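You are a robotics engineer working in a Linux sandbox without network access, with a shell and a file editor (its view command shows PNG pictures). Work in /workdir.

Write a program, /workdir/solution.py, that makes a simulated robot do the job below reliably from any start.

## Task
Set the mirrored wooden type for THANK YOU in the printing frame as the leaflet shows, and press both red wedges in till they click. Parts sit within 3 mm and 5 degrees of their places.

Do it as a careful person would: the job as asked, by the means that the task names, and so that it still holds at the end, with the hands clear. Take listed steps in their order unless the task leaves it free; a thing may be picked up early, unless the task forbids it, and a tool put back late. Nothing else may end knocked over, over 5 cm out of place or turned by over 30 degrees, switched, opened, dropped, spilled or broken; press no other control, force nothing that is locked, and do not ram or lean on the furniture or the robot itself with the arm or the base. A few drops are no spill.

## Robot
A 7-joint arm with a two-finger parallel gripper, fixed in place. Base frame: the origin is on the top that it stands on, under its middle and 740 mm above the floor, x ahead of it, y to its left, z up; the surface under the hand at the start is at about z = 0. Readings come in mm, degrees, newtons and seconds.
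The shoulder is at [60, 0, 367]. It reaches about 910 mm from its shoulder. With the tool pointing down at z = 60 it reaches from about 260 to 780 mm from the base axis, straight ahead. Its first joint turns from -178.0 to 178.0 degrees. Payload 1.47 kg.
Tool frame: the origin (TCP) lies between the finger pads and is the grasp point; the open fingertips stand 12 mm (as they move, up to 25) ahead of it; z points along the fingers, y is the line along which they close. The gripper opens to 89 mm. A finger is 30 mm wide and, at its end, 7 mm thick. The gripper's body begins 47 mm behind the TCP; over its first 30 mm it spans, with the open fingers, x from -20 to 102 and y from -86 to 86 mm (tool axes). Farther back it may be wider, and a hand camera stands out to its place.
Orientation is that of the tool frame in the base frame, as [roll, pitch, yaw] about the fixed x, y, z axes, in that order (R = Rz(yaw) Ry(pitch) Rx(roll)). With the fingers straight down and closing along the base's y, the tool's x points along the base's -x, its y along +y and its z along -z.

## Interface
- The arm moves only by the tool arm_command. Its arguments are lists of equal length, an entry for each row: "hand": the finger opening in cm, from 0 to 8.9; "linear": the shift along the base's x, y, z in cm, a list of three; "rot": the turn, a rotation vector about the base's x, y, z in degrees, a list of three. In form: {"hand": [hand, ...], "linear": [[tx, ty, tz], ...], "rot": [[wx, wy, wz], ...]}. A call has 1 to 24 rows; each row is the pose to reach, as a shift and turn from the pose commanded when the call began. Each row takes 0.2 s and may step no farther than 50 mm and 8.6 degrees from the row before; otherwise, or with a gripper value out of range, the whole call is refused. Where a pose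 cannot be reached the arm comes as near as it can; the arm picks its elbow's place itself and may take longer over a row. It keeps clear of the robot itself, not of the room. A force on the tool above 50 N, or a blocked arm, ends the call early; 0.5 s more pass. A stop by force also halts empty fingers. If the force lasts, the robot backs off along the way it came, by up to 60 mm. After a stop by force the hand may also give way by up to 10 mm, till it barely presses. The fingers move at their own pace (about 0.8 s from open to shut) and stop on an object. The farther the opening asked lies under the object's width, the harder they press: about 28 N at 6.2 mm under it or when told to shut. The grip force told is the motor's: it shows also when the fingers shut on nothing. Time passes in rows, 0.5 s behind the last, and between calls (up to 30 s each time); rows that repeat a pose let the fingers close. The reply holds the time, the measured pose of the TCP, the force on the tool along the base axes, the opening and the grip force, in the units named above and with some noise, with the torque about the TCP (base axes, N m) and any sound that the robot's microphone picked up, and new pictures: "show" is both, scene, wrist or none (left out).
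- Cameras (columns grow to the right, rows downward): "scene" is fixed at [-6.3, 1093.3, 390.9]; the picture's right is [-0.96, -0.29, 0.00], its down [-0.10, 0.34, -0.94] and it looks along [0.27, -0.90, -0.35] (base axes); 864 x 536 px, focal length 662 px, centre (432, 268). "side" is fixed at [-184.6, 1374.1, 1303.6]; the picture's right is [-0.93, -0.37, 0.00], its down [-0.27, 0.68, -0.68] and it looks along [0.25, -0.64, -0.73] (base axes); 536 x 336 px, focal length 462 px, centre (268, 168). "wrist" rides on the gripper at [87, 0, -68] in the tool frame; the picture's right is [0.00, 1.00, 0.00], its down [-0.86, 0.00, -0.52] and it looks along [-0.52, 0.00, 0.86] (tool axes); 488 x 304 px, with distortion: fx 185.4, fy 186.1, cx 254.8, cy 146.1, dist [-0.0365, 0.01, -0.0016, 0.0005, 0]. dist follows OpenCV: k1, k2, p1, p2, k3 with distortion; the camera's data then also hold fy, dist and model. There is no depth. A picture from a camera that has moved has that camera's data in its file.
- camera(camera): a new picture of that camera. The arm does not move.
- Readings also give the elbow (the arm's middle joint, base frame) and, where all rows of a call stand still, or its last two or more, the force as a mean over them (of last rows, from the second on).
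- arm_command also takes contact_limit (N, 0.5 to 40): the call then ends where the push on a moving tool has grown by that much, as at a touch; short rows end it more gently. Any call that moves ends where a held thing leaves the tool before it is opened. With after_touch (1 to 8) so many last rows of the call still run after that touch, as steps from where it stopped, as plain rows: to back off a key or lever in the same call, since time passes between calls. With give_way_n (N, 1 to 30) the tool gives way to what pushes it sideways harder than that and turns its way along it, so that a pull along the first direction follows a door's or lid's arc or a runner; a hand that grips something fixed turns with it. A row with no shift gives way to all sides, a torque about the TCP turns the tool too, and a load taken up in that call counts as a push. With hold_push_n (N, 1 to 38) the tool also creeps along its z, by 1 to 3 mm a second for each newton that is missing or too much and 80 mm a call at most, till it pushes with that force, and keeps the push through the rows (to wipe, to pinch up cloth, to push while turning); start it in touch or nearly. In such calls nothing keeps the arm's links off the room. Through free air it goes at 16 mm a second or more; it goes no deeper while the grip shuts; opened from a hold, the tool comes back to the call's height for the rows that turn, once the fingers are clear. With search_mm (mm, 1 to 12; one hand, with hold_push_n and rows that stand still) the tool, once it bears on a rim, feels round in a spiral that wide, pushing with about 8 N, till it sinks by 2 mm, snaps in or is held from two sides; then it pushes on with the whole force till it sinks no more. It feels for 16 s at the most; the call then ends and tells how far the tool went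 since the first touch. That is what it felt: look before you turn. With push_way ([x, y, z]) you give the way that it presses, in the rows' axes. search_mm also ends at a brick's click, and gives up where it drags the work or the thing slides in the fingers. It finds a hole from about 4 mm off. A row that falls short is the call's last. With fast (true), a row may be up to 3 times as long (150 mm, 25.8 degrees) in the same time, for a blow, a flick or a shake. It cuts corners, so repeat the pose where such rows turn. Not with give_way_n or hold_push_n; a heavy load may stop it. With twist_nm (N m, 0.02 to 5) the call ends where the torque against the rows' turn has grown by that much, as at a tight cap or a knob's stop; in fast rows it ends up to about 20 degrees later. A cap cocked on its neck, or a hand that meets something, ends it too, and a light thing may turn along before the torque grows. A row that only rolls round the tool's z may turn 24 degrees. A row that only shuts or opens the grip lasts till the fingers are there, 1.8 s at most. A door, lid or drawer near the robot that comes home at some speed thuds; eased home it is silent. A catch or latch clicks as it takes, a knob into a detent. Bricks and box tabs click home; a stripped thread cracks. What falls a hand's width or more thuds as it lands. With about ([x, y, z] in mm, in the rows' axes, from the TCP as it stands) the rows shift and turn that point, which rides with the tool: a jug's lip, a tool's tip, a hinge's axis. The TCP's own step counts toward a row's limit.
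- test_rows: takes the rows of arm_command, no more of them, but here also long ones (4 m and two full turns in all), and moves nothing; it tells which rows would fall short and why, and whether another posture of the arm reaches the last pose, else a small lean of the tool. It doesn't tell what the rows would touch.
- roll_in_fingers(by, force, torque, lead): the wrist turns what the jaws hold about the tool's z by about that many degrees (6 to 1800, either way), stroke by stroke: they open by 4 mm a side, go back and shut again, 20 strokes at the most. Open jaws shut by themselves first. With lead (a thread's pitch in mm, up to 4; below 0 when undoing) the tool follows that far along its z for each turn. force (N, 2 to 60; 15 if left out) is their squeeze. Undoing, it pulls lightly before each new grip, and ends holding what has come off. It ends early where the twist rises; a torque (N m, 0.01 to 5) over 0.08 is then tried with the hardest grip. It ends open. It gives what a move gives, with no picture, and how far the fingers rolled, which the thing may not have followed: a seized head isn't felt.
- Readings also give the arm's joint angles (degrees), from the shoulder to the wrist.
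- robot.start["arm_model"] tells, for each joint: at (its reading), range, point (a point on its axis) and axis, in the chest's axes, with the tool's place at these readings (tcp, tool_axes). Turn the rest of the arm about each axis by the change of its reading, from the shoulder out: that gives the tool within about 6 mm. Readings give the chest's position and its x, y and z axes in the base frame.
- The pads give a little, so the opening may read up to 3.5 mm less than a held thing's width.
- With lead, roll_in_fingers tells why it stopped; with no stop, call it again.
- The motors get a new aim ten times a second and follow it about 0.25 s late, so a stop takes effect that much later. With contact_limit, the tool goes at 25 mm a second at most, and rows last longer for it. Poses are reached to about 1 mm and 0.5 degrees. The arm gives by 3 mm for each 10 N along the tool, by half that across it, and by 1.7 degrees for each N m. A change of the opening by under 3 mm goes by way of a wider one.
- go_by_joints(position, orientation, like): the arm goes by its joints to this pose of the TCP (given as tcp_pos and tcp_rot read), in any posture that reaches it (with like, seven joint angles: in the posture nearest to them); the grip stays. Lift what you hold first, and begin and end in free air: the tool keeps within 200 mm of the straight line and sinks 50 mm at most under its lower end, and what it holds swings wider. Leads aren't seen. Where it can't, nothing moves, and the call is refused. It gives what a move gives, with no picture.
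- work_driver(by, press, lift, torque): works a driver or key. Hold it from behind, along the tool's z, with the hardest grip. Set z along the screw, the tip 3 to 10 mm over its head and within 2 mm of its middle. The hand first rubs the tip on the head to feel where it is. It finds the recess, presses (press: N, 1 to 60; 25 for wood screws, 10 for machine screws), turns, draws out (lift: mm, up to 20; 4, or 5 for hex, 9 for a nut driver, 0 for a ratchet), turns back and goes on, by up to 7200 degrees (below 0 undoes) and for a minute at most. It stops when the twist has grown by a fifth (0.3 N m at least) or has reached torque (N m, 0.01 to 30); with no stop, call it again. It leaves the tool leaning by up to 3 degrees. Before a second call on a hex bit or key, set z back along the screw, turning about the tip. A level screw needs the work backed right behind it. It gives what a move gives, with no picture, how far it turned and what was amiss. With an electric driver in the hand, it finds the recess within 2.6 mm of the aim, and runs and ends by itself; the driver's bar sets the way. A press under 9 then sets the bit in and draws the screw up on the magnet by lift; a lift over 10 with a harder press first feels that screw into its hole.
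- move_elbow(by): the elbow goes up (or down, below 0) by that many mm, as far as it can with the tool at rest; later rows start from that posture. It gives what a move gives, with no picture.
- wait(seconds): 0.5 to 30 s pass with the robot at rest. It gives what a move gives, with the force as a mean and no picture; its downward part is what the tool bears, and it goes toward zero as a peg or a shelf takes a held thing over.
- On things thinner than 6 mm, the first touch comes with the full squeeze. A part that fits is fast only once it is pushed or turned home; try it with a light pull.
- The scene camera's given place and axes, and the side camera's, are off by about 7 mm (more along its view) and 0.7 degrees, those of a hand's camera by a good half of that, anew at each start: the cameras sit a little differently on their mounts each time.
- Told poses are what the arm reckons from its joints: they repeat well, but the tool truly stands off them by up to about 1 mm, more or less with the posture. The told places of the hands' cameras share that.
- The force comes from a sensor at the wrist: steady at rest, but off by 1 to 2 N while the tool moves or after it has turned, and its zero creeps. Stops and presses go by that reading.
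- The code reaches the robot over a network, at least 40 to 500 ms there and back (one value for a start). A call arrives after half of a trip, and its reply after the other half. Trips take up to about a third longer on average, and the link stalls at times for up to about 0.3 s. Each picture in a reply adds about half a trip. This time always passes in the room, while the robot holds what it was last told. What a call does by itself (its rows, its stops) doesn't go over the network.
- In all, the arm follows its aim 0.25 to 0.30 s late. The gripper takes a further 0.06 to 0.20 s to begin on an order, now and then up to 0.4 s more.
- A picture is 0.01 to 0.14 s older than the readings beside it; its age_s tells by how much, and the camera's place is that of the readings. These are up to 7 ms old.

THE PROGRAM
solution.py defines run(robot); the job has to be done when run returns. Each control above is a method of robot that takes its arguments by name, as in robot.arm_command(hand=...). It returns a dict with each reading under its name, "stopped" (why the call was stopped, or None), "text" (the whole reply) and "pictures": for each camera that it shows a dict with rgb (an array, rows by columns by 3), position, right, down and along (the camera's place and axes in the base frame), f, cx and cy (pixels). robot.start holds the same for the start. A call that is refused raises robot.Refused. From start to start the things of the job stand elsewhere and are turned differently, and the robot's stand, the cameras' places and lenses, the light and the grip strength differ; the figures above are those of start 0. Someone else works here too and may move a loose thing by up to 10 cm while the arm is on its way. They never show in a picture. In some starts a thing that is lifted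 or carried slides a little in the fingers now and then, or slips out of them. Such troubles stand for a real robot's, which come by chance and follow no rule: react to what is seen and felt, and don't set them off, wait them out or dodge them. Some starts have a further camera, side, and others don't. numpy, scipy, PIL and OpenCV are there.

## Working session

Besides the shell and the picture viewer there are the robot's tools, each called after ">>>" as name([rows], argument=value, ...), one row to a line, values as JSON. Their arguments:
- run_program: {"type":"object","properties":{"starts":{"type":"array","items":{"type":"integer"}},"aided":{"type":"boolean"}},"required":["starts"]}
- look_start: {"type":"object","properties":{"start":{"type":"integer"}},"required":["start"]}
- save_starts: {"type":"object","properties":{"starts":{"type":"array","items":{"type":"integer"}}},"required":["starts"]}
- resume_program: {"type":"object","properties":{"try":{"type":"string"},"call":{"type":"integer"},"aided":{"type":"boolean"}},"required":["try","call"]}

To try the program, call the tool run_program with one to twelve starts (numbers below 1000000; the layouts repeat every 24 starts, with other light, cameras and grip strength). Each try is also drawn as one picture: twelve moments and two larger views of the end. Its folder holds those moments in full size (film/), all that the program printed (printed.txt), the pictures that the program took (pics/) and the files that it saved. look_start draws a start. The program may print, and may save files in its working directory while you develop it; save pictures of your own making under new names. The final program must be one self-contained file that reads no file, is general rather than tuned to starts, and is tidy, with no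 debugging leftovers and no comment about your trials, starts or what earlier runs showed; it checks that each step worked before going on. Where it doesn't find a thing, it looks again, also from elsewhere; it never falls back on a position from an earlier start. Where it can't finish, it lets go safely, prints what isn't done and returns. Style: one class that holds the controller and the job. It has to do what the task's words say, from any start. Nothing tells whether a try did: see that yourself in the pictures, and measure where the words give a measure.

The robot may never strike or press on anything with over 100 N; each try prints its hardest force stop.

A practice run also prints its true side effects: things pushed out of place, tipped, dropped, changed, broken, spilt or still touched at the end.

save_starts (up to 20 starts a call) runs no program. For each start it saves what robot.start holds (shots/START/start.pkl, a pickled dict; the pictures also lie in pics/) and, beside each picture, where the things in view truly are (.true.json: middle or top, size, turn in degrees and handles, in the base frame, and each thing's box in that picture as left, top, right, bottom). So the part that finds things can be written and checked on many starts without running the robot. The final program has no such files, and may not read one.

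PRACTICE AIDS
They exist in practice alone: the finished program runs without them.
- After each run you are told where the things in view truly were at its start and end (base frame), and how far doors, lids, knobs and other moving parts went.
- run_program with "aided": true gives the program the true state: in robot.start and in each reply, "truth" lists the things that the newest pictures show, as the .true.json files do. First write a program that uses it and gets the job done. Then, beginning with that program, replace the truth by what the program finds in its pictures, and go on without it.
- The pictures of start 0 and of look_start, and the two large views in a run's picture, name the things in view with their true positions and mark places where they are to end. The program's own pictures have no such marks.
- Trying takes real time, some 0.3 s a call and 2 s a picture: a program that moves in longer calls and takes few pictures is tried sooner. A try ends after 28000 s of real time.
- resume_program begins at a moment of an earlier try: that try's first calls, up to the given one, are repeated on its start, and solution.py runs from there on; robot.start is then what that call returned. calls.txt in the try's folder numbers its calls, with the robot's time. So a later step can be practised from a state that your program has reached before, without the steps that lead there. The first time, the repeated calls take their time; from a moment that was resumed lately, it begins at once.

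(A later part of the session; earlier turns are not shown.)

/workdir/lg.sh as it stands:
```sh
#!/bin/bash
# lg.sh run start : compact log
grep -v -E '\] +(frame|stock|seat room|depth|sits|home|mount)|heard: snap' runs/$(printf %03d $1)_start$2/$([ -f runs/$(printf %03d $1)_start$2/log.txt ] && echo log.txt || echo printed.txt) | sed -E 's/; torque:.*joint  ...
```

>>> run_program(starts=[10,29,30,32,35,37,41,43,47,24,31,36])

```text
start 10: the program ran to its end; ended at 382 s after 229 calls; force stops 0; side effects: none; picture: runs/016_start10/film.png
truly, at the start (base frame, mm): letter t block middle [245.0, 575.0, 12.0], turned -131.0 degrees; letter h block middle [296.0, 242.0, 12.0], turned -164.0 degrees; letter a block middle [231.0, 641.0, 12.0], turned -155.0 degrees; letter n block middle [371.0, 366.0, 12.0], turned -167.0 degrees; letter k block middle [354.0, 615.0, 12.0], turned -19.0 degrees; letter y block middle [195.0, 212.0, 12.0], turned 46.0 degrees; letter o block middle [87.0, 628.0, 12.0], turned -52.0 degrees; letter u block middle [390.0, 687.0, 12.0], turned 48.0 degrees; diamond block middle [362.0, 458.0, 12.0], turned 114.0 degrees; locking wedge middle [411.0, 553.0, 11.0], turned -157.0 degrees; locking wedge middle [86.0, 430.0, 11.0], turned -149.0 degrees
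truly, at the end (base frame, mm): letter t block middle [279.0, 354.0, 20.0], turned -90.0 degrees; letter h block middle [279.0, 386.0, 20.0], turned -90.0 degrees; letter a block middle [279.0, 419.0, 20.0], turned -90.0 degrees; letter n block middle [279.0, 454.0, 20.0], turned -90.0 degrees; letter k block middle [279.0, 487.0, 20.0], turned -90.0 degrees; letter y block middle [212.0, 356.0, 20.0], turned -90.0 degrees; letter o block middle [212.0, 391.0, 20.0], turned -90.0 degrees; letter u block middle [212.0, 424.0, 20.0], turned -90.0 degrees; diamond block middle [212.0, 471.0, 20.0], turned 90.0 degrees; locking wedge middle [279.0, 512.0, 19.0], turned 89.0 degrees; locking wedge middle [212.0, 512.0, 19.0], turned -90.0 degrees; printing frame middle [245.0, 430.0, 9.0], turned -90.0 degrees; printing leaflet middle [566.0, 426.0, 133.0], turned -90.0 degrees; letter e block middle [248.0, 745.0, 12.0], turned -94.0 degrees; letter l block middle [250.0, 115.0, 12.0], turned -84.0 degrees
U: the piece slipped out of the fingers.
THANK YOU is set and both wedges have clicked.

start 29: the program ran to its end; ended at 157 s after 90 calls; force stops 0; side effects: none; picture: runs/016_start29/film.png
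truly, at the start (base frame, mm): letter t block middle [466.0, -36.0, 12.0], turned 165.0 degrees; letter h block middle [530.0, -5.0, 12.0], turned -9.0 degrees; letter a block middle [734.0, 203.0, 12.0], turned 67.0 degrees; letter n block middle [458.0, -138.0, 12.0], turned -133.0 degrees; letter k block middle [620.0, 43.0, 12.0], turned 47.0 degrees; letter y block middle [397.0, -186.0, 12.0], turned 163.0 degrees; letter o block middle [393.0, 236.0, 12.0], turned -71.0 degrees; letter u block middle [567.0, 79.0, 12.0], turned 139.0 degrees; diamond block middle [276.0, -197.0, 12.0], turned 36.0 degrees; locking wedge middle [281.0, -87.0, 11.0], turned 135.0 degrees; locking wedge middle [263.0, -312.0, 11.0], turned 66.0 degrees; printing frame middle [371.0, 25.0, 9.0], turned -135.0 degrees; printing leaflet middle [597.0, -227.0, 133.0], turned -140.0 degrees; letter e block middle [596.0, 245.0, 12.0], turned -139.0 degrees
truly, at the end (base frame, mm): letter t block middle [508.0, -88.0, 12.0], turned -131.0 degrees; letter h block middle [530.0, -5.0, 12.0], turned -9.0 degrees; letter a block middle [734.0, 203.0, 12.0], turned 67.0 degrees; letter n block middle [458.0, -138.0, 12.0], turned -133.0 degrees; letter k block middle [620.0, 43.0, 12.0], turned 47.0 degrees; letter y block middle [397.0, -186.0, 12.0], turned 163.0 degrees; letter o block middle [393.0, 236.0, 12.0], turned -71.0 degrees; letter u block middle [567.0, 79.0, 12.0], turned 139.0 degrees; diamond block middle [276.0, -197.0, 12.0], turned 36.0 degrees; locking wedge middle [281.0, -87.0, 11.0], turned 135.0 degrees; locking wedge middle [263.0, -312.0, 11.0], turned 66.0 degrees; printing leaflet middle [597.0, -227.0, 133.0], turned -140.0 degrees; printing frame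 middle [371.0, 25.0, 9.0], turned -135.0 degrees; letter e block middle [596.0, 245.0, 12.0], turned -139.0 degrees; letter l block middle [152.0, -202.0, 12.0], turned -129.0 degrees
T: the piece has slid in the fingers.
T: the piece has slid in the fingers.
T: the piece has slid in the fingers.
T: the piece has slid in the fingers.
T: the piece has slid in the fingers.
Not done: T could not be set. Still to set: T, H, A, N, K, Y, O, U, D, wedge, wedge.

start 30: the program ran to its end; ended at 359 s after 230 calls; force stops 0; side effects: none; picture: runs/016_start30/film.png
truly, at the start (base frame, mm): letter t block middle [142.0, 533.0, 12.0], turned 85.0 degrees; letter h block middle [323.0, 93.0, 12.0], turned 162.0 degrees; letter a block middle [300.0, 564.0, 12.0], turned 65.0 degrees; letter n block middle [313.0, 165.0, 12.0], turned 148.0 degrees; letter k block middle [409.0, 590.0, 12.0], turned 157.0 degrees; letter y block middle [434.0, 218.0, 12.0], turned 30.0 degrees; letter o block middle [287.0, 499.0, 12.0], turned -88.0 degrees; letter u block middle [457.0, 480.0, 12.0], turned 122.0 degrees; diamond block middle [338.0, 6.0, 12.0], turned 43.0 degrees; locking wedge middle [354.0, 459.0, 11.0], turned 169.0 degrees; locking wedge middle [389.0, 384.0, 11.0], turned 44.0 degrees; printing frame middle [245.0, 330.0, 9.0], turned -90.0 degrees; printing leaflet middle [605.0, 284.0, 133.0], turned -89.0 degrees
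truly, at the end (base frame, mm): letter t block middle [279.0, 254.0, 20.0], turned -90.0 degrees; letter h block middle [279.0, 286.0, 20.0], turned -90.0 degrees; letter a block middle [279.0, 319.0, 20.0], turned -90.0 degrees; letter n block middle [278.0, 354.0, 20.0], turned -90.0 degrees; letter k block middle [278.0, 387.0, 20.0], turned -90.0 degrees; letter y block middle [211.0, 256.0, 20.0], turned -90.0 degrees; letter o block middle [211.0, 291.0, 20.0], turned -90.0 degrees; letter u block middle [212.0, 324.0, 20.0], turned -90.0 degrees; diamond block middle [212.0, 371.0, 20.0], turned 90.0 degrees; locking wedge middle [212.0, 412.0, 19.0], turned 89.0 degrees; locking wedge middle [279.0, 412.0, 19.0], turned 89.0 degrees; printing frame middle [245.0, 330.0, 9.0], turned -90.0 degrees; letter e block middle [248.0, 645.0, 12.0], turned -94.0 degrees; printing leaflet middle [605.0, 284.0, 133.0], turned -89.0 degrees; letter l block middle [250.0, 15.0, 12.0], turned -84.0 degrees
wedge: the fingers did not close on the piece.
THANK YOU is set and both wedges have clicked.

start 32: the program ran to its end; ended at 393 s after 238 calls; force stops 0; side effects: none; picture: runs/016_start32/film.png
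truly, at the start (base frame, mm): letter t block middle [282.0, 519.0, 12.0], turned 116.0 degrees; letter h block middle [298.0, 178.0, 12.0], turned -49.0 degrees; letter a block middle [205.0, 553.0, 12.0], turned 58.0 degrees; letter n block middle [-30.0, 337.0, 12.0], turned 66.0 degrees; letter k block middle [75.0, 613.0, 12.0], turned -63.0 degrees; letter y block middle [232.0, 293.0, 12.0], turned 153.0 degrees; letter o block middle [230.0, 726.0, 12.0], turned -72.0 degrees; letter u block middle [216.0, 640.0, 12.0], turned 9.0 degrees; diamond block middle [246.0, 447.0, 12.0], turned 12.0 degrees; locking wedge middle [281.0, 364.0, 11.0], turned -172.0 degrees; locking wedge middle [162.0, 626.0, 11.0], turned 51.0 degrees; printing leaflet middle [443.0, 499.0, 133.0], turned -92.0 degrees
truly, at the end (base frame, mm): letter t block middle [128.0, 354.0, 20.0], turned -90.0 degrees; letter h block middle [128.0, 386.0, 20.0], turned -90.0 degrees; letter a block middle [128.0, 419.0, 20.0], turned -90.0 degrees; letter n block middle [129.0, 454.0, 20.0], turned 90.0 degrees; letter k block middle [129.0, 487.0, 20.0], turned -90.0 degrees; letter y block middle [61.0, 356.0, 20.0], turned -90.0 degrees; letter o block middle [62.0, 391.0, 20.0], turned -90.0 degrees; letter u block middle [62.0, 424.0, 20.0], turned -90.0 degrees; diamond block middle [62.0, 471.0, 20.0], turned 90.0 degrees; locking wedge middle [62.0, 512.0, 19.0], turned 90.0 degrees; locking wedge middle [129.0, 512.0, 19.0], turned 89.0 degrees; printing frame middle [95.0, 430.0, 9.0], turned -90.0 degrees; letter e block middle [98.0, 745.0, 12.0], turned -94.0 degrees; printing leaflet middle [443.0, 499.0, 133.0], turned -92.0 degrees; letter l block middle [100.0,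 115.0, 12.0], turned -84.0 degrees
THANK YOU is set and both wedges have clicked.

start 35: the program ran to its end; ended at 415 s after 247 calls; force stops 0; side effects: none; picture: runs/016_start35/film.png
truly, at the start (base frame, mm): letter t block middle [574.0, 209.0, 12.0], turned -179.0 degrees; letter h block middle [363.0, -301.0, 12.0], turned -78.0 degrees; letter a block middle [545.0, 375.0, 12.0], turned -76.0 degrees; letter n block middle [537.0, 22.0, 12.0], turned 169.0 degrees; letter k block middle [464.0, 283.0, 12.0], turned -135.0 degrees; letter y block middle [251.0, 121.0, 12.0], turned 100.0 degrees; letter o block middle [756.0, 283.0, 12.0], turned -159.0 degrees; letter u block middle [632.0, 387.0, 12.0], turned -94.0 degrees; diamond block middle [284.0, -60.0, 12.0], turned -113.0 degrees; locking wedge middle [691.0, 240.0, 11.0], turned 10.0 degrees; locking wedge middle [360.0, -132.0, 11.0], turned -165.0 degrees
truly, at the end (base frame, mm): letter t block middle [412.0, 18.0, 20.0], turned -135.0 degrees; letter h block middle [435.0, 40.0, 20.0], turned 45.0 degrees; letter a block middle [458.0, 64.0, 20.0], turned -135.0 degrees; letter n block middle [482.0, 89.0, 20.0], turned -135.0 degrees; letter k block middle [506.0, 113.0, 20.0], turned -135.0 degrees; letter y block middle [366.0, 67.0, 20.0], turned -135.0 degrees; letter o block middle [391.0, 91.0, 20.0], turned -135.0 degrees; letter u block middle [414.0, 115.0, 20.0], turned -135.0 degrees; diamond block middle [448.0, 148.0, 20.0], turned -135.0 degrees; locking wedge middle [476.0, 178.0, 19.0], turned 45.0 degrees; locking wedge middle [524.0, 130.0, 19.0], turned -135.0 degrees; printing frame middle [442.0, 95.0, 9.0], turned -135.0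 degrees; letter e block middle [667.0, 316.0, 12.0], turned -139.0 degrees; printing leaflet middle [722.0, -46.0, 133.0], turned -133.0 degrees; letter l block middle [223.0, -131.0, 12.0], turned -129.0 degrees
Y: the piece slipped out of the fingers.
THANK YOU is set and both wedges have clicked.

start 37: the program ran to its end; ended at 460 s after 289 calls; force stops 0; side effects: none; picture: runs/016_start37/film.png
truly, at the start (base frame, mm): letter t block middle [474.0, 324.0, 12.0], turned 6.0 degrees; letter h block middle [374.0, -45.0, 12.0], turned 8.0 degrees; letter a block middle [562.0, 172.0, 12.0], turned 94.0 degrees; letter n block middle [303.0, 3.0, 12.0], turned -16.0 degrees; letter k block middle [715.0, 227.0, 12.0], turned 167.0 degrees; letter y block middle [207.0, 275.0, 12.0], turned 27.0 degrees; letter o block middle [653.0, 188.0, 12.0], turned 165.0 degrees; letter u block middle [586.0, 320.0, 12.0], turned 47.0 degrees; diamond block middle [326.0, -146.0, 12.0], turned 88.0 degrees; locking wedge middle [522.0, 97.0, 11.0], turned 51.0 degrees; locking wedge middle [262.0, 210.0, 11.0], turned -30.0 degrees; printing frame middle [371.0, 166.0, 9.0], turned -135.0 degrees; letter e block middle [596.0, 387.0, 12.0], turned -139.0 degrees; letter l block middle [152.0, -60.0, 12.0], turned -129.0 degrees; printing leaflet middle [621.0, -56.0, 133.0], turned -137.0 degrees
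truly, at the end (base frame, mm): letter t block middle [341.0, 89.0, 20.0], turned -135.0 degrees; letter h block middle [364.0, 111.0, 20.0], turned 45.0 degrees; letter a block middle [388.0, 135.0, 20.0], turned -135.0 degrees; letter n block middle [412.0, 159.0, 20.0], turned 45.0 degrees; letter k block middle [435.0, 183.0, 20.0], turned -135.0 degrees; letter y block middle [295.0, 137.0, 20.0], turned -135.0 degrees; letter o block middle [320.0, 162.0, 20.0], turned -135.0 degrees; letter u block middle [344.0, 186.0, 20.0], turned -135.0 degrees; diamond block middle [377.0, 219.0, 20.0], turned -135.0 degrees; locking wedge middle [406.0, 248.0, 19.0], turned 45.0 degrees; locking wedge middle [453.0, 201.0, 19.0], turned -135.0 degrees; printing frame middle [371.0, 166.0, 9.0], turned -135.0 degrees; printing leaflet middle [621.0, -56.0, 133.0], turned -137.0 degrees; letter e block middle [596.0, 387.0, 12.0], turned -139.0 degrees; letter l block middle [152.0, -60.0, 12.0], turned -129.0 degrees
wedge: the piece has slid in the fingers.
THANK YOU is set and both wedges have clicked.

start 41: the program ran to its end; ended at 449 s after 235 calls; force stops 0; side effects: none; picture: runs/016_start41/film.png
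truly, at the start (base frame, mm): letter t block middle [519.0, 62.0, 12.0], turned -125.0 degrees; letter h block middle [232.0, 8.0, 12.0], turned -143.0 degrees; letter a block middle [530.0, 227.0, 12.0], turned -25.0 degrees; letter n block middle [199.0, 95.0, 12.0], turned -171.0 degrees; letter k block middle [322.0, 366.0, 12.0], turned -95.0 degrees; letter y block middle [407.0, -47.0, 12.0], turned -172.0 degrees; letter o block middle [533.0, 334.0, 12.0], turned 42.0 degrees; letter u block middle [467.0, 281.0, 12.0], turned -102.0 degrees; diamond block middle [434.0, -142.0, 12.0], turned -169.0 degrees; locking wedge middle [588.0, 254.0, 11.0], turned -104.0 degrees; locking wedge middle [451.0, 89.0, 11.0], turned 59.0 degrees; printing frame middle [371.0, 166.0, 9.0], turned -135.0 degrees; letter e block middle [596.0, 387.0, 12.0], turned -139.0 degrees
truly, at the end (base frame, mm): letter t block middle [341.0, 89.0, 20.0], turned -135.0 degrees; letter h block middle [232.0, 8.0, 12.0], turned -143.0 degrees; letter a block middle [530.0, 227.0, 12.0], turned -25.0 degrees; letter n block middle [199.0, 95.0, 12.0], turned -171.0 degrees; letter k block middle [322.0, 366.0, 12.0], turned -95.0 degrees; letter y block middle [407.0, -47.0, 12.0], turned -172.0 degrees; letter o block middle [533.0, 334.0, 12.0], turned 42.0 degrees; letter u block middle [467.0, 281.0, 12.0], turned -102.0 degrees; diamond block middle [434.0, -142.0, 12.0], turned -169.0 degrees; locking wedge middle [588.0, 254.0, 11.0], turned -104.0 degrees; locking wedge middle [451.0, 89.0, 11.0], turned 59.0 degrees; letter l block middle [152.0, -60.0, 12.0], turned -129.0 degrees; printing frame middle [371.0, 166.0, 9.0], turned -135.0 degrees
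H: the piece is not where it was seen.
H: the piece is not where it was seen.
H: the piece is not where it was seen.
H: the piece is not where it was seen.
H: the piece is not where it was seen.
Not done: H could not be set. Still to set: H, A, N, K, Y, O, U, D, wedge, wedge.

start 43: the program ran to its end; ended at 691 s after 433 calls; force stops 0; side effects: none; picture: runs/016_start43/film.png
truly, at the start (base frame, mm): letter t block middle [419.0, 255.0, 12.0], turned -162.0 degrees; letter h block middle [336.0, 63.0, 12.0], turned 30.0 degrees; letter a block middle [112.0, 411.0, 12.0], turned -45.0 degrees; letter n block middle [216.0, 58.0, 12.0], turned -93.0 degrees; letter k block middle [412.0, 426.0, 12.0], turned -31.0 degrees; letter y block middle [263.0, 435.0, 12.0], turned 150.0 degrees; letter o block middle [283.0, 714.0, 12.0], turned 147.0 degrees; letter u block middle [320.0, 558.0, 12.0], turned 160.0 degrees; diamond block middle [413.0, -52.0, 12.0], turned 138.0 degrees; locking wedge middle [355.0, 146.0, 11.0], turned -121.0 degrees; locking wedge middle [347.0, 316.0, 11.0], turned 173.0 degrees; letter e block middle [248.0, 595.0, 12.0], turned -94.0 degrees; printing frame middle [245.0, 280.0, 9.0], turned -90.0 degrees
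truly, at the end (base frame, mm): letter t block middle [278.0, 204.0, 20.0], turned -90.0 degrees; letter h block middle [279.0, 236.0, 20.0], turned 90.0 degrees; letter a block middle [279.0, 269.0, 20.0], turned -90.0 degrees; letter n block middle [216.0, 58.0, 12.0], turned -93.0 degrees; letter k block middle [412.0, 426.0, 12.0], turned -31.0 degrees; letter y block middle [263.0, 435.0, 12.0], turned 150.0 degrees; letter o block middle [283.0, 714.0, 12.0], turned 147.0 degrees; letter u block middle [320.0, 558.0, 12.0], turned 160.0 degrees; diamond block middle [413.0, -52.0, 12.0], turned 138.0 degrees; locking wedge middle [355.0, 146.0, 11.0], turned -121.0 degrees; locking wedge middle [347.0, 316.0, 11.0], turned 173.0 degrees; letter l block middle [250.0, -35.0, 12.0], turned -84.0 degrees; printing frame middle [245.0, 280.0, 9.0], turned -90.0 degrees; printing leaflet middle [567.0, 262.0, 133.0], turned -89.0 degrees
H: the fingers did not close on the piece.
N: the arm was stopped (out of reach).
N: the piece is not where it was seen.
N: the piece is not where it was seen.
N: the piece is not where it was seen.
N: the piece is not where it was seen.
N: the piece is not where it was seen.
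Not done: N could not be set. Still to set: N, K, Y, O, U, D, wedge, wedge.

start 47: the program ran to its end; ended at 601 s after 294 calls; force stops 0; side effects: none; picture: runs/016_start47/film.png
truly, at the start (base frame, mm): letter t block middle [418.0, 235.0, 12.0], turned -140.0 degrees; letter h block middle [522.0, -79.0, 12.0], turned 24.0 degrees; letter a block middle [697.0, 125.0, 12.0], turned -30.0 degrees; letter n block middle [228.0, -64.0, 12.0], turned -103.0 degrees; letter k block middle [592.0, 109.0, 12.0], turned 125.0 degrees; letter y block middle [307.0, -159.0, 12.0], turned 149.0 degrees; letter o block middle [698.0, 224.0, 12.0], turned 76.0 degrees; letter u block middle [481.0, 125.0, 12.0], turned -53.0 degrees; diamond block middle [181.0, -288.0, 12.0], turned -86.0 degrees; locking wedge middle [592.0, 29.0, 11.0], turned -102.0 degrees; locking wedge middle [365.0, -209.0, 11.0], turned 35.0 degrees; letter l block middle [152.0, -202.0, 12.0], turned -129.0 degrees; printing frame middle [371.0, 25.0, 9.0], turned -135.0 degrees; printing leaflet middle [608.0, -207.0, 133.0], turned -138.0 degrees
truly, at the end (base frame, mm): letter t block middle [341.0, -52.0, 20.0], turned -135.0 degrees; letter h block middle [364.0, -30.0, 20.0], turned 45.0 degrees; letter a block middle [388.0, -6.0, 20.0], turned -135.0 degrees; letter n block middle [228.0, -64.0, 12.0], turned -103.0 degrees; letter k block middle [592.0, 109.0, 12.0], turned 125.0 degrees; letter y block middle [307.0, -159.0, 12.0], turned 149.0 degrees; letter o block middle [698.0, 224.0, 12.0], turned 76.0 degrees; letter u block middle [481.0, 125.0, 12.0], turned -53.0 degrees; diamond block middle [181.0, -288.0, 12.0], turned -86.0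 degrees; locking wedge middle [592.0, 29.0, 11.0], turned -102.0 degrees; locking wedge middle [365.0, -209.0, 11.0], turned 35.0 degrees; letter l block middle [152.0, -202.0, 12.0], turned -129.0 degrees; printing frame middle [371.0, 25.0, 9.0], turned -135.0 degrees; printing leaflet middle [608.0, -207.0, 133.0], turned -138.0 degrees
N: the piece is not where it was seen.
N: the piece is not where it was seen.
N: the piece is not where it was seen.
N: the piece is not where it was seen.
N: the piece is not where it was seen.
Not done: N could not be set. Still to set: N, K, Y, O, U, D, wedge, wedge.

start 24: the program ran to its end; ended at 440 s after 257 calls; force stops 0; side effects: none; picture: runs/016_start24/film.png
truly, at the start (base frame, mm): letter t block middle [270.0, 619.0, 12.0], turned 126.0 degrees; letter h block middle [329.0, 436.0, 12.0], turned -167.0 degrees; letter a block middle [348.0, 523.0, 12.0], turned -141.0 degrees; letter n block middle [272.0, 150.0, 12.0], turned 24.0 degrees; letter k block middle [45.0, 602.0, 12.0], turned -108.0 degrees; letter o block middle [240.0, 535.0, 12.0], turned 65.0 degrees; letter u block middle [351.0, 606.0, 12.0], turned -13.0 degrees; diamond block middle [398.0, 67.0, 12.0], turned -111.0 degrees; locking wedge middle [294.0, 76.0, 11.0], turned -39.0 degrees; locking wedge middle [66.0, 513.0, 11.0], turned -113.0 degrees; printing leaflet middle [537.0, 363.0, 133.0], turned -95.0 degrees; printing frame middle [195.0, 330.0, 9.0], turned -90.0 degrees
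truly, at the end (base frame, mm): letter t block middle [228.0, 254.0, 20.0], turned -90.0 degrees; letter h block middle [229.0, 286.0, 20.0], turned -90.0 degrees; letter a block middle [228.0, 319.0, 20.0], turned -90.0 degrees; letter n block middle [228.0, 354.0, 20.0], turned 90.0 degrees; letter k block middle [229.0, 387.0, 20.0], turned -90.0 degrees; letter y block middle [162.0, 256.0, 20.0], turned -90.0 degrees; letter o block middle [162.0, 291.0, 20.0], turned 90.0 degrees; letter u block middle [161.0, 324.0, 20.0], turned -90.0 degrees; diamond block middle [162.0, 371.0, 20.0], turned -90.0 degrees; locking wedge middle [162.0, 412.0, 19.0], turned 89.0 degrees; locking wedge middle [229.0, 412.0, 19.0], turned -90.0 degrees; printing frame middle [195.0, 330.0, 9.0], turned -90.0 degrees; printing leaflet middle [537.0, 363.0, 133.0], turned -95.0 degrees; letter e block middle [198.0, 645.0, 12.0], turned -94.0 degrees; letter l block middle [200.0, 15.0, 12.0], turned -84.0 degrees
K: the piece slipped out of the fingers.
Y: the arm was stopped (out of reach).
THANK YOU is set and both wedges have clicked.

start 31: the program ran to its end; ended at 197 s after 118 calls; force stops 0; side effects: type k is still touched; picture: runs/016_start31/film.png
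truly, at the start (base frame, mm): letter t block middle [258.0, 511.0, 12.0], turned -87.0 degrees; letter h block middle [178.0, 82.0, 12.0], turned -141.0 degrees; letter a block middle [63.0, 466.0, 12.0], turned 35.0 degrees; letter n block middle [342.0, 132.0, 12.0], turned -89.0 degrees; letter k block middle [523.0, 617.0, 12.0], turned 167.0 degrees; letter y block middle [265.0, 44.0, 12.0], turned 25.0 degrees; letter o block middle [299.0, 438.0, 12.0], turned 157.0 degrees; letter u block middle [129.0, 297.0, 12.0], turned 178.0 degrees; diamond block middle [458.0, 33.0, 12.0], turned 22.0 degrees; locking wedge middle [407.0, 310.0, 11.0], turned 118.0 degrees; locking wedge middle [333.0, 546.0, 11.0], turned -22.0 degrees; printing leaflet middle [578.0, 347.0, 133.0], turned -88.0 degrees; printing frame middle [245.0, 280.0, 9.0], turned -90.0 degrees; letter l block middle [250.0, -35.0, 12.0], turned -84.0 degrees; letter e block middle [248.0, 595.0, 12.0], turned -94.0 degrees
truly, at the end (base frame, mm): letter t block middle [279.0, 204.0, 20.0], turned -90.0 degrees; letter h block middle [278.0, 236.0, 20.0], turned -90.0 degrees; letter a block middle [279.0, 269.0, 20.0], turned -90.0 degrees; letter n block middle [278.0, 304.0, 20.0], turned -90.0 degrees; letter k block middle [526.0, 615.0, 57.0], turned 173.0 degrees; letter y block middle [265.0, 44.0, 12.0], turned 25.0 degrees; letter o block middle [299.0, 438.0, 12.0], turned 157.0 degrees; letter u block middle [129.0, 297.0, 12.0], turned 178.0 degrees; diamond block middle [458.0, 33.0, 12.0], turned 22.0 degrees; locking wedge middle [407.0, 310.0, 11.0], turned 118.0 degrees; locking wedge middle [333.0, 546.0, 11.0], turned -22.0 degrees; letter e block middle [248.0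, 595.0, 12.0], turned -94.0 degrees; printing leaflet middle [578.0, 347.0, 133.0], turned -88.0 degrees; printing frame middle [245.0, 280.0, 9.0], turned -90.0 degrees
K: there is no free way for the hand.
K: there is no free spot for the piece.
K: there is no free spot for the piece.
K: there is no free spot for the piece.
K: there is no free spot for the piece.
K: there is no free spot for the piece.
Not done: K could not be set. Still to set: K, Y, O, U, D, wedge, wedge.
The hand could not be taken away: there is no free spot for the piece.

start 36: the program ran to its end; ended at 422 s after 236 calls; force stops 0; side effects: none; picture: runs/016_start36/film.png
truly, at the start (base frame, mm): letter t block middle [546.0, -369.0, 12.0], turned 15.0 degrees; letter h block middle [314.0, -106.0, 12.0], turned -68.0 degrees; letter a block middle [640.0, -307.0, 12.0], turned 107.0 degrees; letter n block middle [383.0, -363.0, 12.0], turned 169.0 degrees; letter k block middle [847.0, -222.0, 12.0], turned 125.0 degrees; letter y block middle [217.0, -423.0, 12.0], turned -57.0 degrees; letter o block middle [577.0, -199.0, 12.0], turned -154.0 degrees; letter u block middle [615.0, -374.0, 12.0], turned -41.0 degrees; diamond block middle [182.0, -327.0, 12.0], turned -132.0 degrees; locking wedge middle [262.0, -287.0, 11.0], turned 124.0 degrees; locking wedge middle [426.0, -421.0, 11.0], turned -172.0 degrees; printing leaflet middle [421.0, -580.0, 133.0], turned 179.0 degrees; letter l block middle [115.0, -250.0, 12.0], turned -174.0 degrees; printing frame middle [430.0, -245.0, 9.0], turned -180.0 degrees
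truly, at the end (base frame, mm): letter t block middle [354.0, -278.0, 20.0], turned -180.0 degrees; letter h block middle [386.0, -278.0, 20.0], turned 0.0 degrees; letter a block middle [419.0, -278.0, 20.0], turned -180.0 degrees; letter n block middle [454.0, -278.0, 20.0], turned -180.0 degrees; letter k block middle [487.0, -278.0, 20.0], turned -180.0 degrees; letter y block middle [356.0, -211.0, 20.0], turned -180.0 degrees; letter o block middle [391.0, -211.0, 20.0], turned -180.0 degrees; letter u block middle [424.0, -212.0, 20.0], turned 180.0 degrees; diamond block middle [472.0, -212.0, 20.0], turned 0.0 degrees; locking wedge middle [513.0, -278.0, 19.0], turned -180.0 degrees; locking wedge middle [513.0, -211.0, 19.0], turned 180.0 degrees; printing frame middle [430.0, -245.0, 9.0], turned -180.0 degrees; printing leaflet middle [421.0, -580.0, 133.0], turned 179.0 degrees; letter e block middle [745.0, -248.0, 12.0], turned 176.0 degrees; letter l block middle [115.0, -250.0, 12.0], turned -174.0 degrees
THANK YOU is set and both wedges have clicked.
```

```bash
cd /workdir; sed -n 1,22p runs/016_start29/log.txt | grep -v stock | cut -c1-200; grep -E "grip|seat room" runs/016_start29/log.txt | tail -8;  echo; ./lg.sh 16 41 200 | sed -n 6,20p; echo; ./lg.sh 16 43 250 | sed -n 12,30p; echo;  ./lg.sh 16 47 200 | sed -n 10,18p; echo; ./lg.sh 16 31 250 | tail -12; echo; ./lg.sh 16 24 330 | grep -B4 -A8 "out of reach" | head -30; grep -B6 "has slid" runs/016_start37/log.txt | cut -c1-200
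```

```text
[0] survey [364.  20.] -135.00 0.5507105 [ 528. -160.] -140.00 0.7527613
[0] straighten [-75.9, 31.4, 90.6, 116.9, -34.4, 67.5, -150.7]
[13]    -> [13.8, -18.9, -8.8, 128.8, -3.2, 70.0, -137.1]
[28] mount [ 0.9  3.4  6.1 -0.   0.5 -0.1] n [2, 2, 3, 2, 2] rms 0.21
[28] mount [0.8 3.7 6.  0.1 0.5 0. ] n [2, 2, 2, 2] rms 0.11
[28] calibrated [370.9  26.5] -135.06 0.85 [0.8 3.7 6. ] [0.1 0.5 0. ]
[28] sheet [ 535.1 -158.2] -140.00 0.56
[43] pick T [464.6 -35.6  11.5] 165.94 tilt 0.00 0.96 open 56.00 twist 8.97 z [   0.    0. -100.] stage False
[54]   grip [-2.2 -0.5  3.1] [0.  0.5 0.1] 0.95 (0, 0, 0)
[54]   frame [-1.7  0.4  3.2] 0.17 1.00
[54]   seat room -0.63 aside 0
[54] T: the piece has slid in the fingers.
[56] put down [507.9 -85.5   0. ] twist -59.91 z [  -0.5   -0.6 -100. ] tilt 0.00
[63]   down 3.54 [-0.1 -0.1  0.3]
[76]   grip [-1.7 -0.5  3.9] [-0.   0.7  0.3] 0.91 (0, 0, 0)
[76]   seat room -1.43 aside 0
[98]   grip [-1.2 -0.1  2.8] [-0.   1.3  0.2] 0.89 (0, 0, 0)
[98]   seat room -0.58 aside 0
[120]   grip [-1.1 -0.7  2.9] [-0.   1.4  0.4] 0.91 (0, 0, 0)
[120]   seat room -1.04 aside 0
[143]   grip [-1.7 -0.5  3.5] [0.  1.3 0.3] 0.90 (0, 0, 0)
[143]   seat room -1.42 aside 0

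[60] straighten [46.8, -33.5, -78.6, 181.1, -80.1, 33.3, 12.6]
[66] -> [27.7, -18.6, 0.3, 128.6, 0.0, 70.1, -33.1]
[71] straighten [46.3, -32.2, -77.9, 181.0, -79.1, 31.7, 10.6]
[78] -> [27.3, -18.7, 0.6, 128.8, 0.3, 70.0, -34.2]
[82] straighten [45.8, -31.7, -76.9, 181.2, -78.7, 31.1, 10.5]
[89] -> [27.4, -18.7, 0.5, 128.8, 0.2, 69.9, -34.2]
[94] straighten [47.1, -33.3, -78.4, 181.0, -80.0, 33.2, 11.5]
[100] -> [27.6, -18.5, 0.4, 128.6, 0.2, 70.1, -34.2]
[105] straighten [47.1, -33.0, -78.4, 181.0, -80.0, 32.7, 11.4]
[112] -> [27.2, -18.6, 0.7, 128.7, 0.4, 70.0, -34.4]
[117] straighten [46.5, -31.8, -77.2, 181.2, -79.6, 31.6, 11.6]
[123] -> [27.4, -18.6, 0.5, 128.6, 0.3, 70.1, -34.3]
[128] H: the piece is not where it was seen.
[128] straighten [47.2, -33.4, -78.1, 181.1, -80.1, 33.2, 12.1]
[135] -> [27.7, -18.7, 0.3, 128.9, 0.2, 69.8, -34.2]

[102] -> [57.4, -18.5, -0.8, 128.6, -0.2, 70.1, -7.3]
[105] pick H [281.7 88.3 11.5] 29.62 tilt 0.00 0.95 open 56.00 twist -7.86 z [ 0. 0. -100.] stage False
[117] grip [-1.4 -0.3 0.7] [ 0. -0.8 -0.5] 0.77 (0, 0, 0)
[131] pick A [111.3 411.3 11.5] -45.81 tilt 0.00 0.92 open 56.00 twist -51.20 z [ 0. 0. -100.] stage False
[142] grip [ 0.1 -0.5 0.9] [-0. -0.1 -0.4] 0.80 (0, 0, 0)
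[153] test [214.4 58.3 36.2] 24.06 would fall short: row 18 (row 18: the arm would meet the robot's body; short by 23.0 mm and 0.0 degrees; another posture of the arm reaches the last pose)
[153] test [216.5 58.2 36.1] 23.76 would fall short: row 18 (row 18: the arm would meet the robot's body; short by 6.0 mm and 0.0 degrees; another posture of the arm reaches the last pose)
[153] test [212.2 58.4 36.1] 24.37 would fall short: row 18 (row 18: the arm would meet the robot's body; short by 34.0 mm and 1.0 degrees; another posture of the arm reaches the last pose)
[160] test [214.6 58.4 36.2] 24.35 would fall short: row 17 (row 17: joint 4 at its end (1 is at the shoulder); short by 5.0 mm and 0.0 degrees; another posture of the arm reaches the last pose)
[170] !! t: 170.0; tcp_pos: [223.0, 60.6, 91.1]; tcp_rot: [-179.7, 4.9, -3.7]; force: [-0.3, 0.1, -0.2] J: [54.8, -19.5, -58.3, 181.0, -48.7, 21.5, 49.8]; out of reach, approached as far as the arm can: row 11 (row 11: the arm would meet the robot's 
[170] N: the arm was stopped (out of reach).
[170] straighten [54.8, -19.5, -58.3, 181.0, -48.7, 21.5, 49.8]
[177] -> [55.0, -18.8, 1.4, 128.8, 0.4, 70.0, 23.7]
[177] test [214.6 58.4 36.2] 24.35 would fall short: row 14 (row 14: joint 4 at its end (1 is at the shoulder); short by 5.0 mm and 0.0 degrees; another posture of the arm reaches the last pose)
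[183] straighten [66.8, -35.3, -80.4, 179.5, -72.3, 37.1, 63.3]
[191] -> [54.6, -18.5, 1.7, 128.6, 0.5, 70.1, 23.5]
[191] test [214.6 57.8 36.2] 24.35 would fall short: row 14 (row 14: joint 4 at its end (1 is at the shoulder); short by 5.0 mm and 0.0 degrees; another posture of the arm reaches the last pose)
[197] straighten [66.7, -35.2, -80.6, 179.5, -72.3, 37.0, 63.5]
[204] -> [54.7, -18.5, 1.6, 128.6, 0.6, 70.0, 23.5]

[90] search A [ 347.1 -238.2 12. ] 5 5 7
[92] search A [ 127.5 -239.4 12. ] 4 5 7
[95] search A [ 157.1 -325.9 12. ] 3 5 7
[98] search A [682.3 117.4 12. ] 2 5 7
[114] straighten [-17.0, 61.7, 42.2, 76.8, -44.2, 58.1, -116.3]
[123] -> [5.1, -18.6, -0.4, 128.7, -0.4, 70.1, -138.1]
[126] pick A [697.6 124.8 11.5] -30.28 tilt 0.00 0.94 open 56.00 twist -138.59 z [ 0. 0. -100.] stage False
[139] grip [-0.5 0.4 0.7] [-0. 0.1 -0.1] 0.79 (0, 0, 0)
[150] test [228.5 -63.7 36.2] -98.19 would fall short: row 10 (row 10: the arm would meet the robot's body; short by 7.0 mm and 0.0 degrees; another posture of the arm reaches the last pose)

[156] grip [-0.3 1.1 0.3] [-0. 0.4 -0.5] 0.70 (4, -8, 20)
[180] pick K [523.5 616.5 11.5] 166.95 tilt 0.00 0.96 open 56.00 twist 52.17 z [ 57.3 1.9 -81.9] stage [0. 0. 1.]
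[188] put down [415.3 460.7 -0.5] twist 0.00 z [ 35. 45.4 -81.9] tilt 0.00
[188] K: there is no free way for the hand.
[189] K: there is no free spot for the piece.
[190] K: there is no free spot for the piece.
[192] K: there is no free spot for the piece.
[194] K: there is no free spot for the piece.
[195] K: there is no free spot for the piece.
[195] Not done: K could not be set. Still to set: K, Y, O, U, D, wedge, wedge.
[197] The hand could not be taken away: there is no free spot for the piece.
[197] cpu 22.51 views 21

[202] pick Y [168.8 -45.2 11.5] -3.07 tilt 0.00 0.89 open 56.00 twist -18.53 z [-25.8 1.4 -96.6] stage [0. 0. 1.]
[212] put down [342.3 170.7 -0.1] twist -14.72 z [-17.9 -18.7 -96.6] tilt 0.00
[222] down 0.32 [ 0.3 -0.1 0.6]
[226] pick Y [341.9 169.8 11.5] 46.14 tilt 0.00 0.92 open 56.00 twist -15.13 z [ 0. 0. -100.] stage False
[239] !! t: 239.0; tcp_pos: [201.5, 287.5, 82.6]; tcp_rot: [-179.9, 0.0, -72.3]; force: [0.4, 0.0, -0.8] J: [175.3, -21.1, -122.6, 154.9, -54.3, 22.0, 175.4]; out of reach, approached as far as the arm can: row 18 (row 18: joint 1, 7 at its end (1 is at the shoulder); short by 5.0 mm and 3.0 degrees)
[239] Y: the arm was stopped (out of reach).
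[240] straighten [175.3, -21.1, -122.6, 154.9, -54.5, 22.0, 175.6]
[247] -> [64.3, -18.7, 2.9, 128.7, 1.0, 70.1, 135.4]
[247] put down [373.8 330.9 0. ] twist 135.13 z [ 0. 0. -100.] tilt 0.00
[256] down -0.40 [-0.1 0. 0.3]
[267] pick Y [373.9 329.4 11.5] -88.21 tilt 0.00 0.94 open 56.00 twist -45.32 z [ 0. 0. -100.] stage False
[278] grip [-0.2 0.1 -0.1] [-0. 1. -0.3] 0.91 (0, 0, 0)
[290] straighten [19.9, -2.5, 50.4, 167.6, 4.9, 15.1, -24.9]
[296] -> [65.5, -18.6, 1.8, 128.7, 0.8, 70.0, -22.8]
[313]    -> [27.8, -18.8, 0.2, 128.9, -0.1, 69.8, -102.1]
[316]   stock w(263,210,0.98) 4 leads [(444, 244), (174, 0), (223, 319), (570, 222), (656, 233), (484, 368), (716, 270), (274, 254), (528, 143)]
[316] pick wedge [263.3 209.7  10.5] 149.86 tilt 0.00 0.98 open 55.00 twist -102.06 z [   0.    0. -100.] stage False
[327]   grip [-6.   0.   4.5] [0.  1.4 0.1] 0.59 (4, -8, 20)
[327]   frame [ 0.9 -0.3 -1.3] 0.02 0.96
[327]   seat room -2.76 aside 0
[327] wedge: the piece has slid in the fingers.
```

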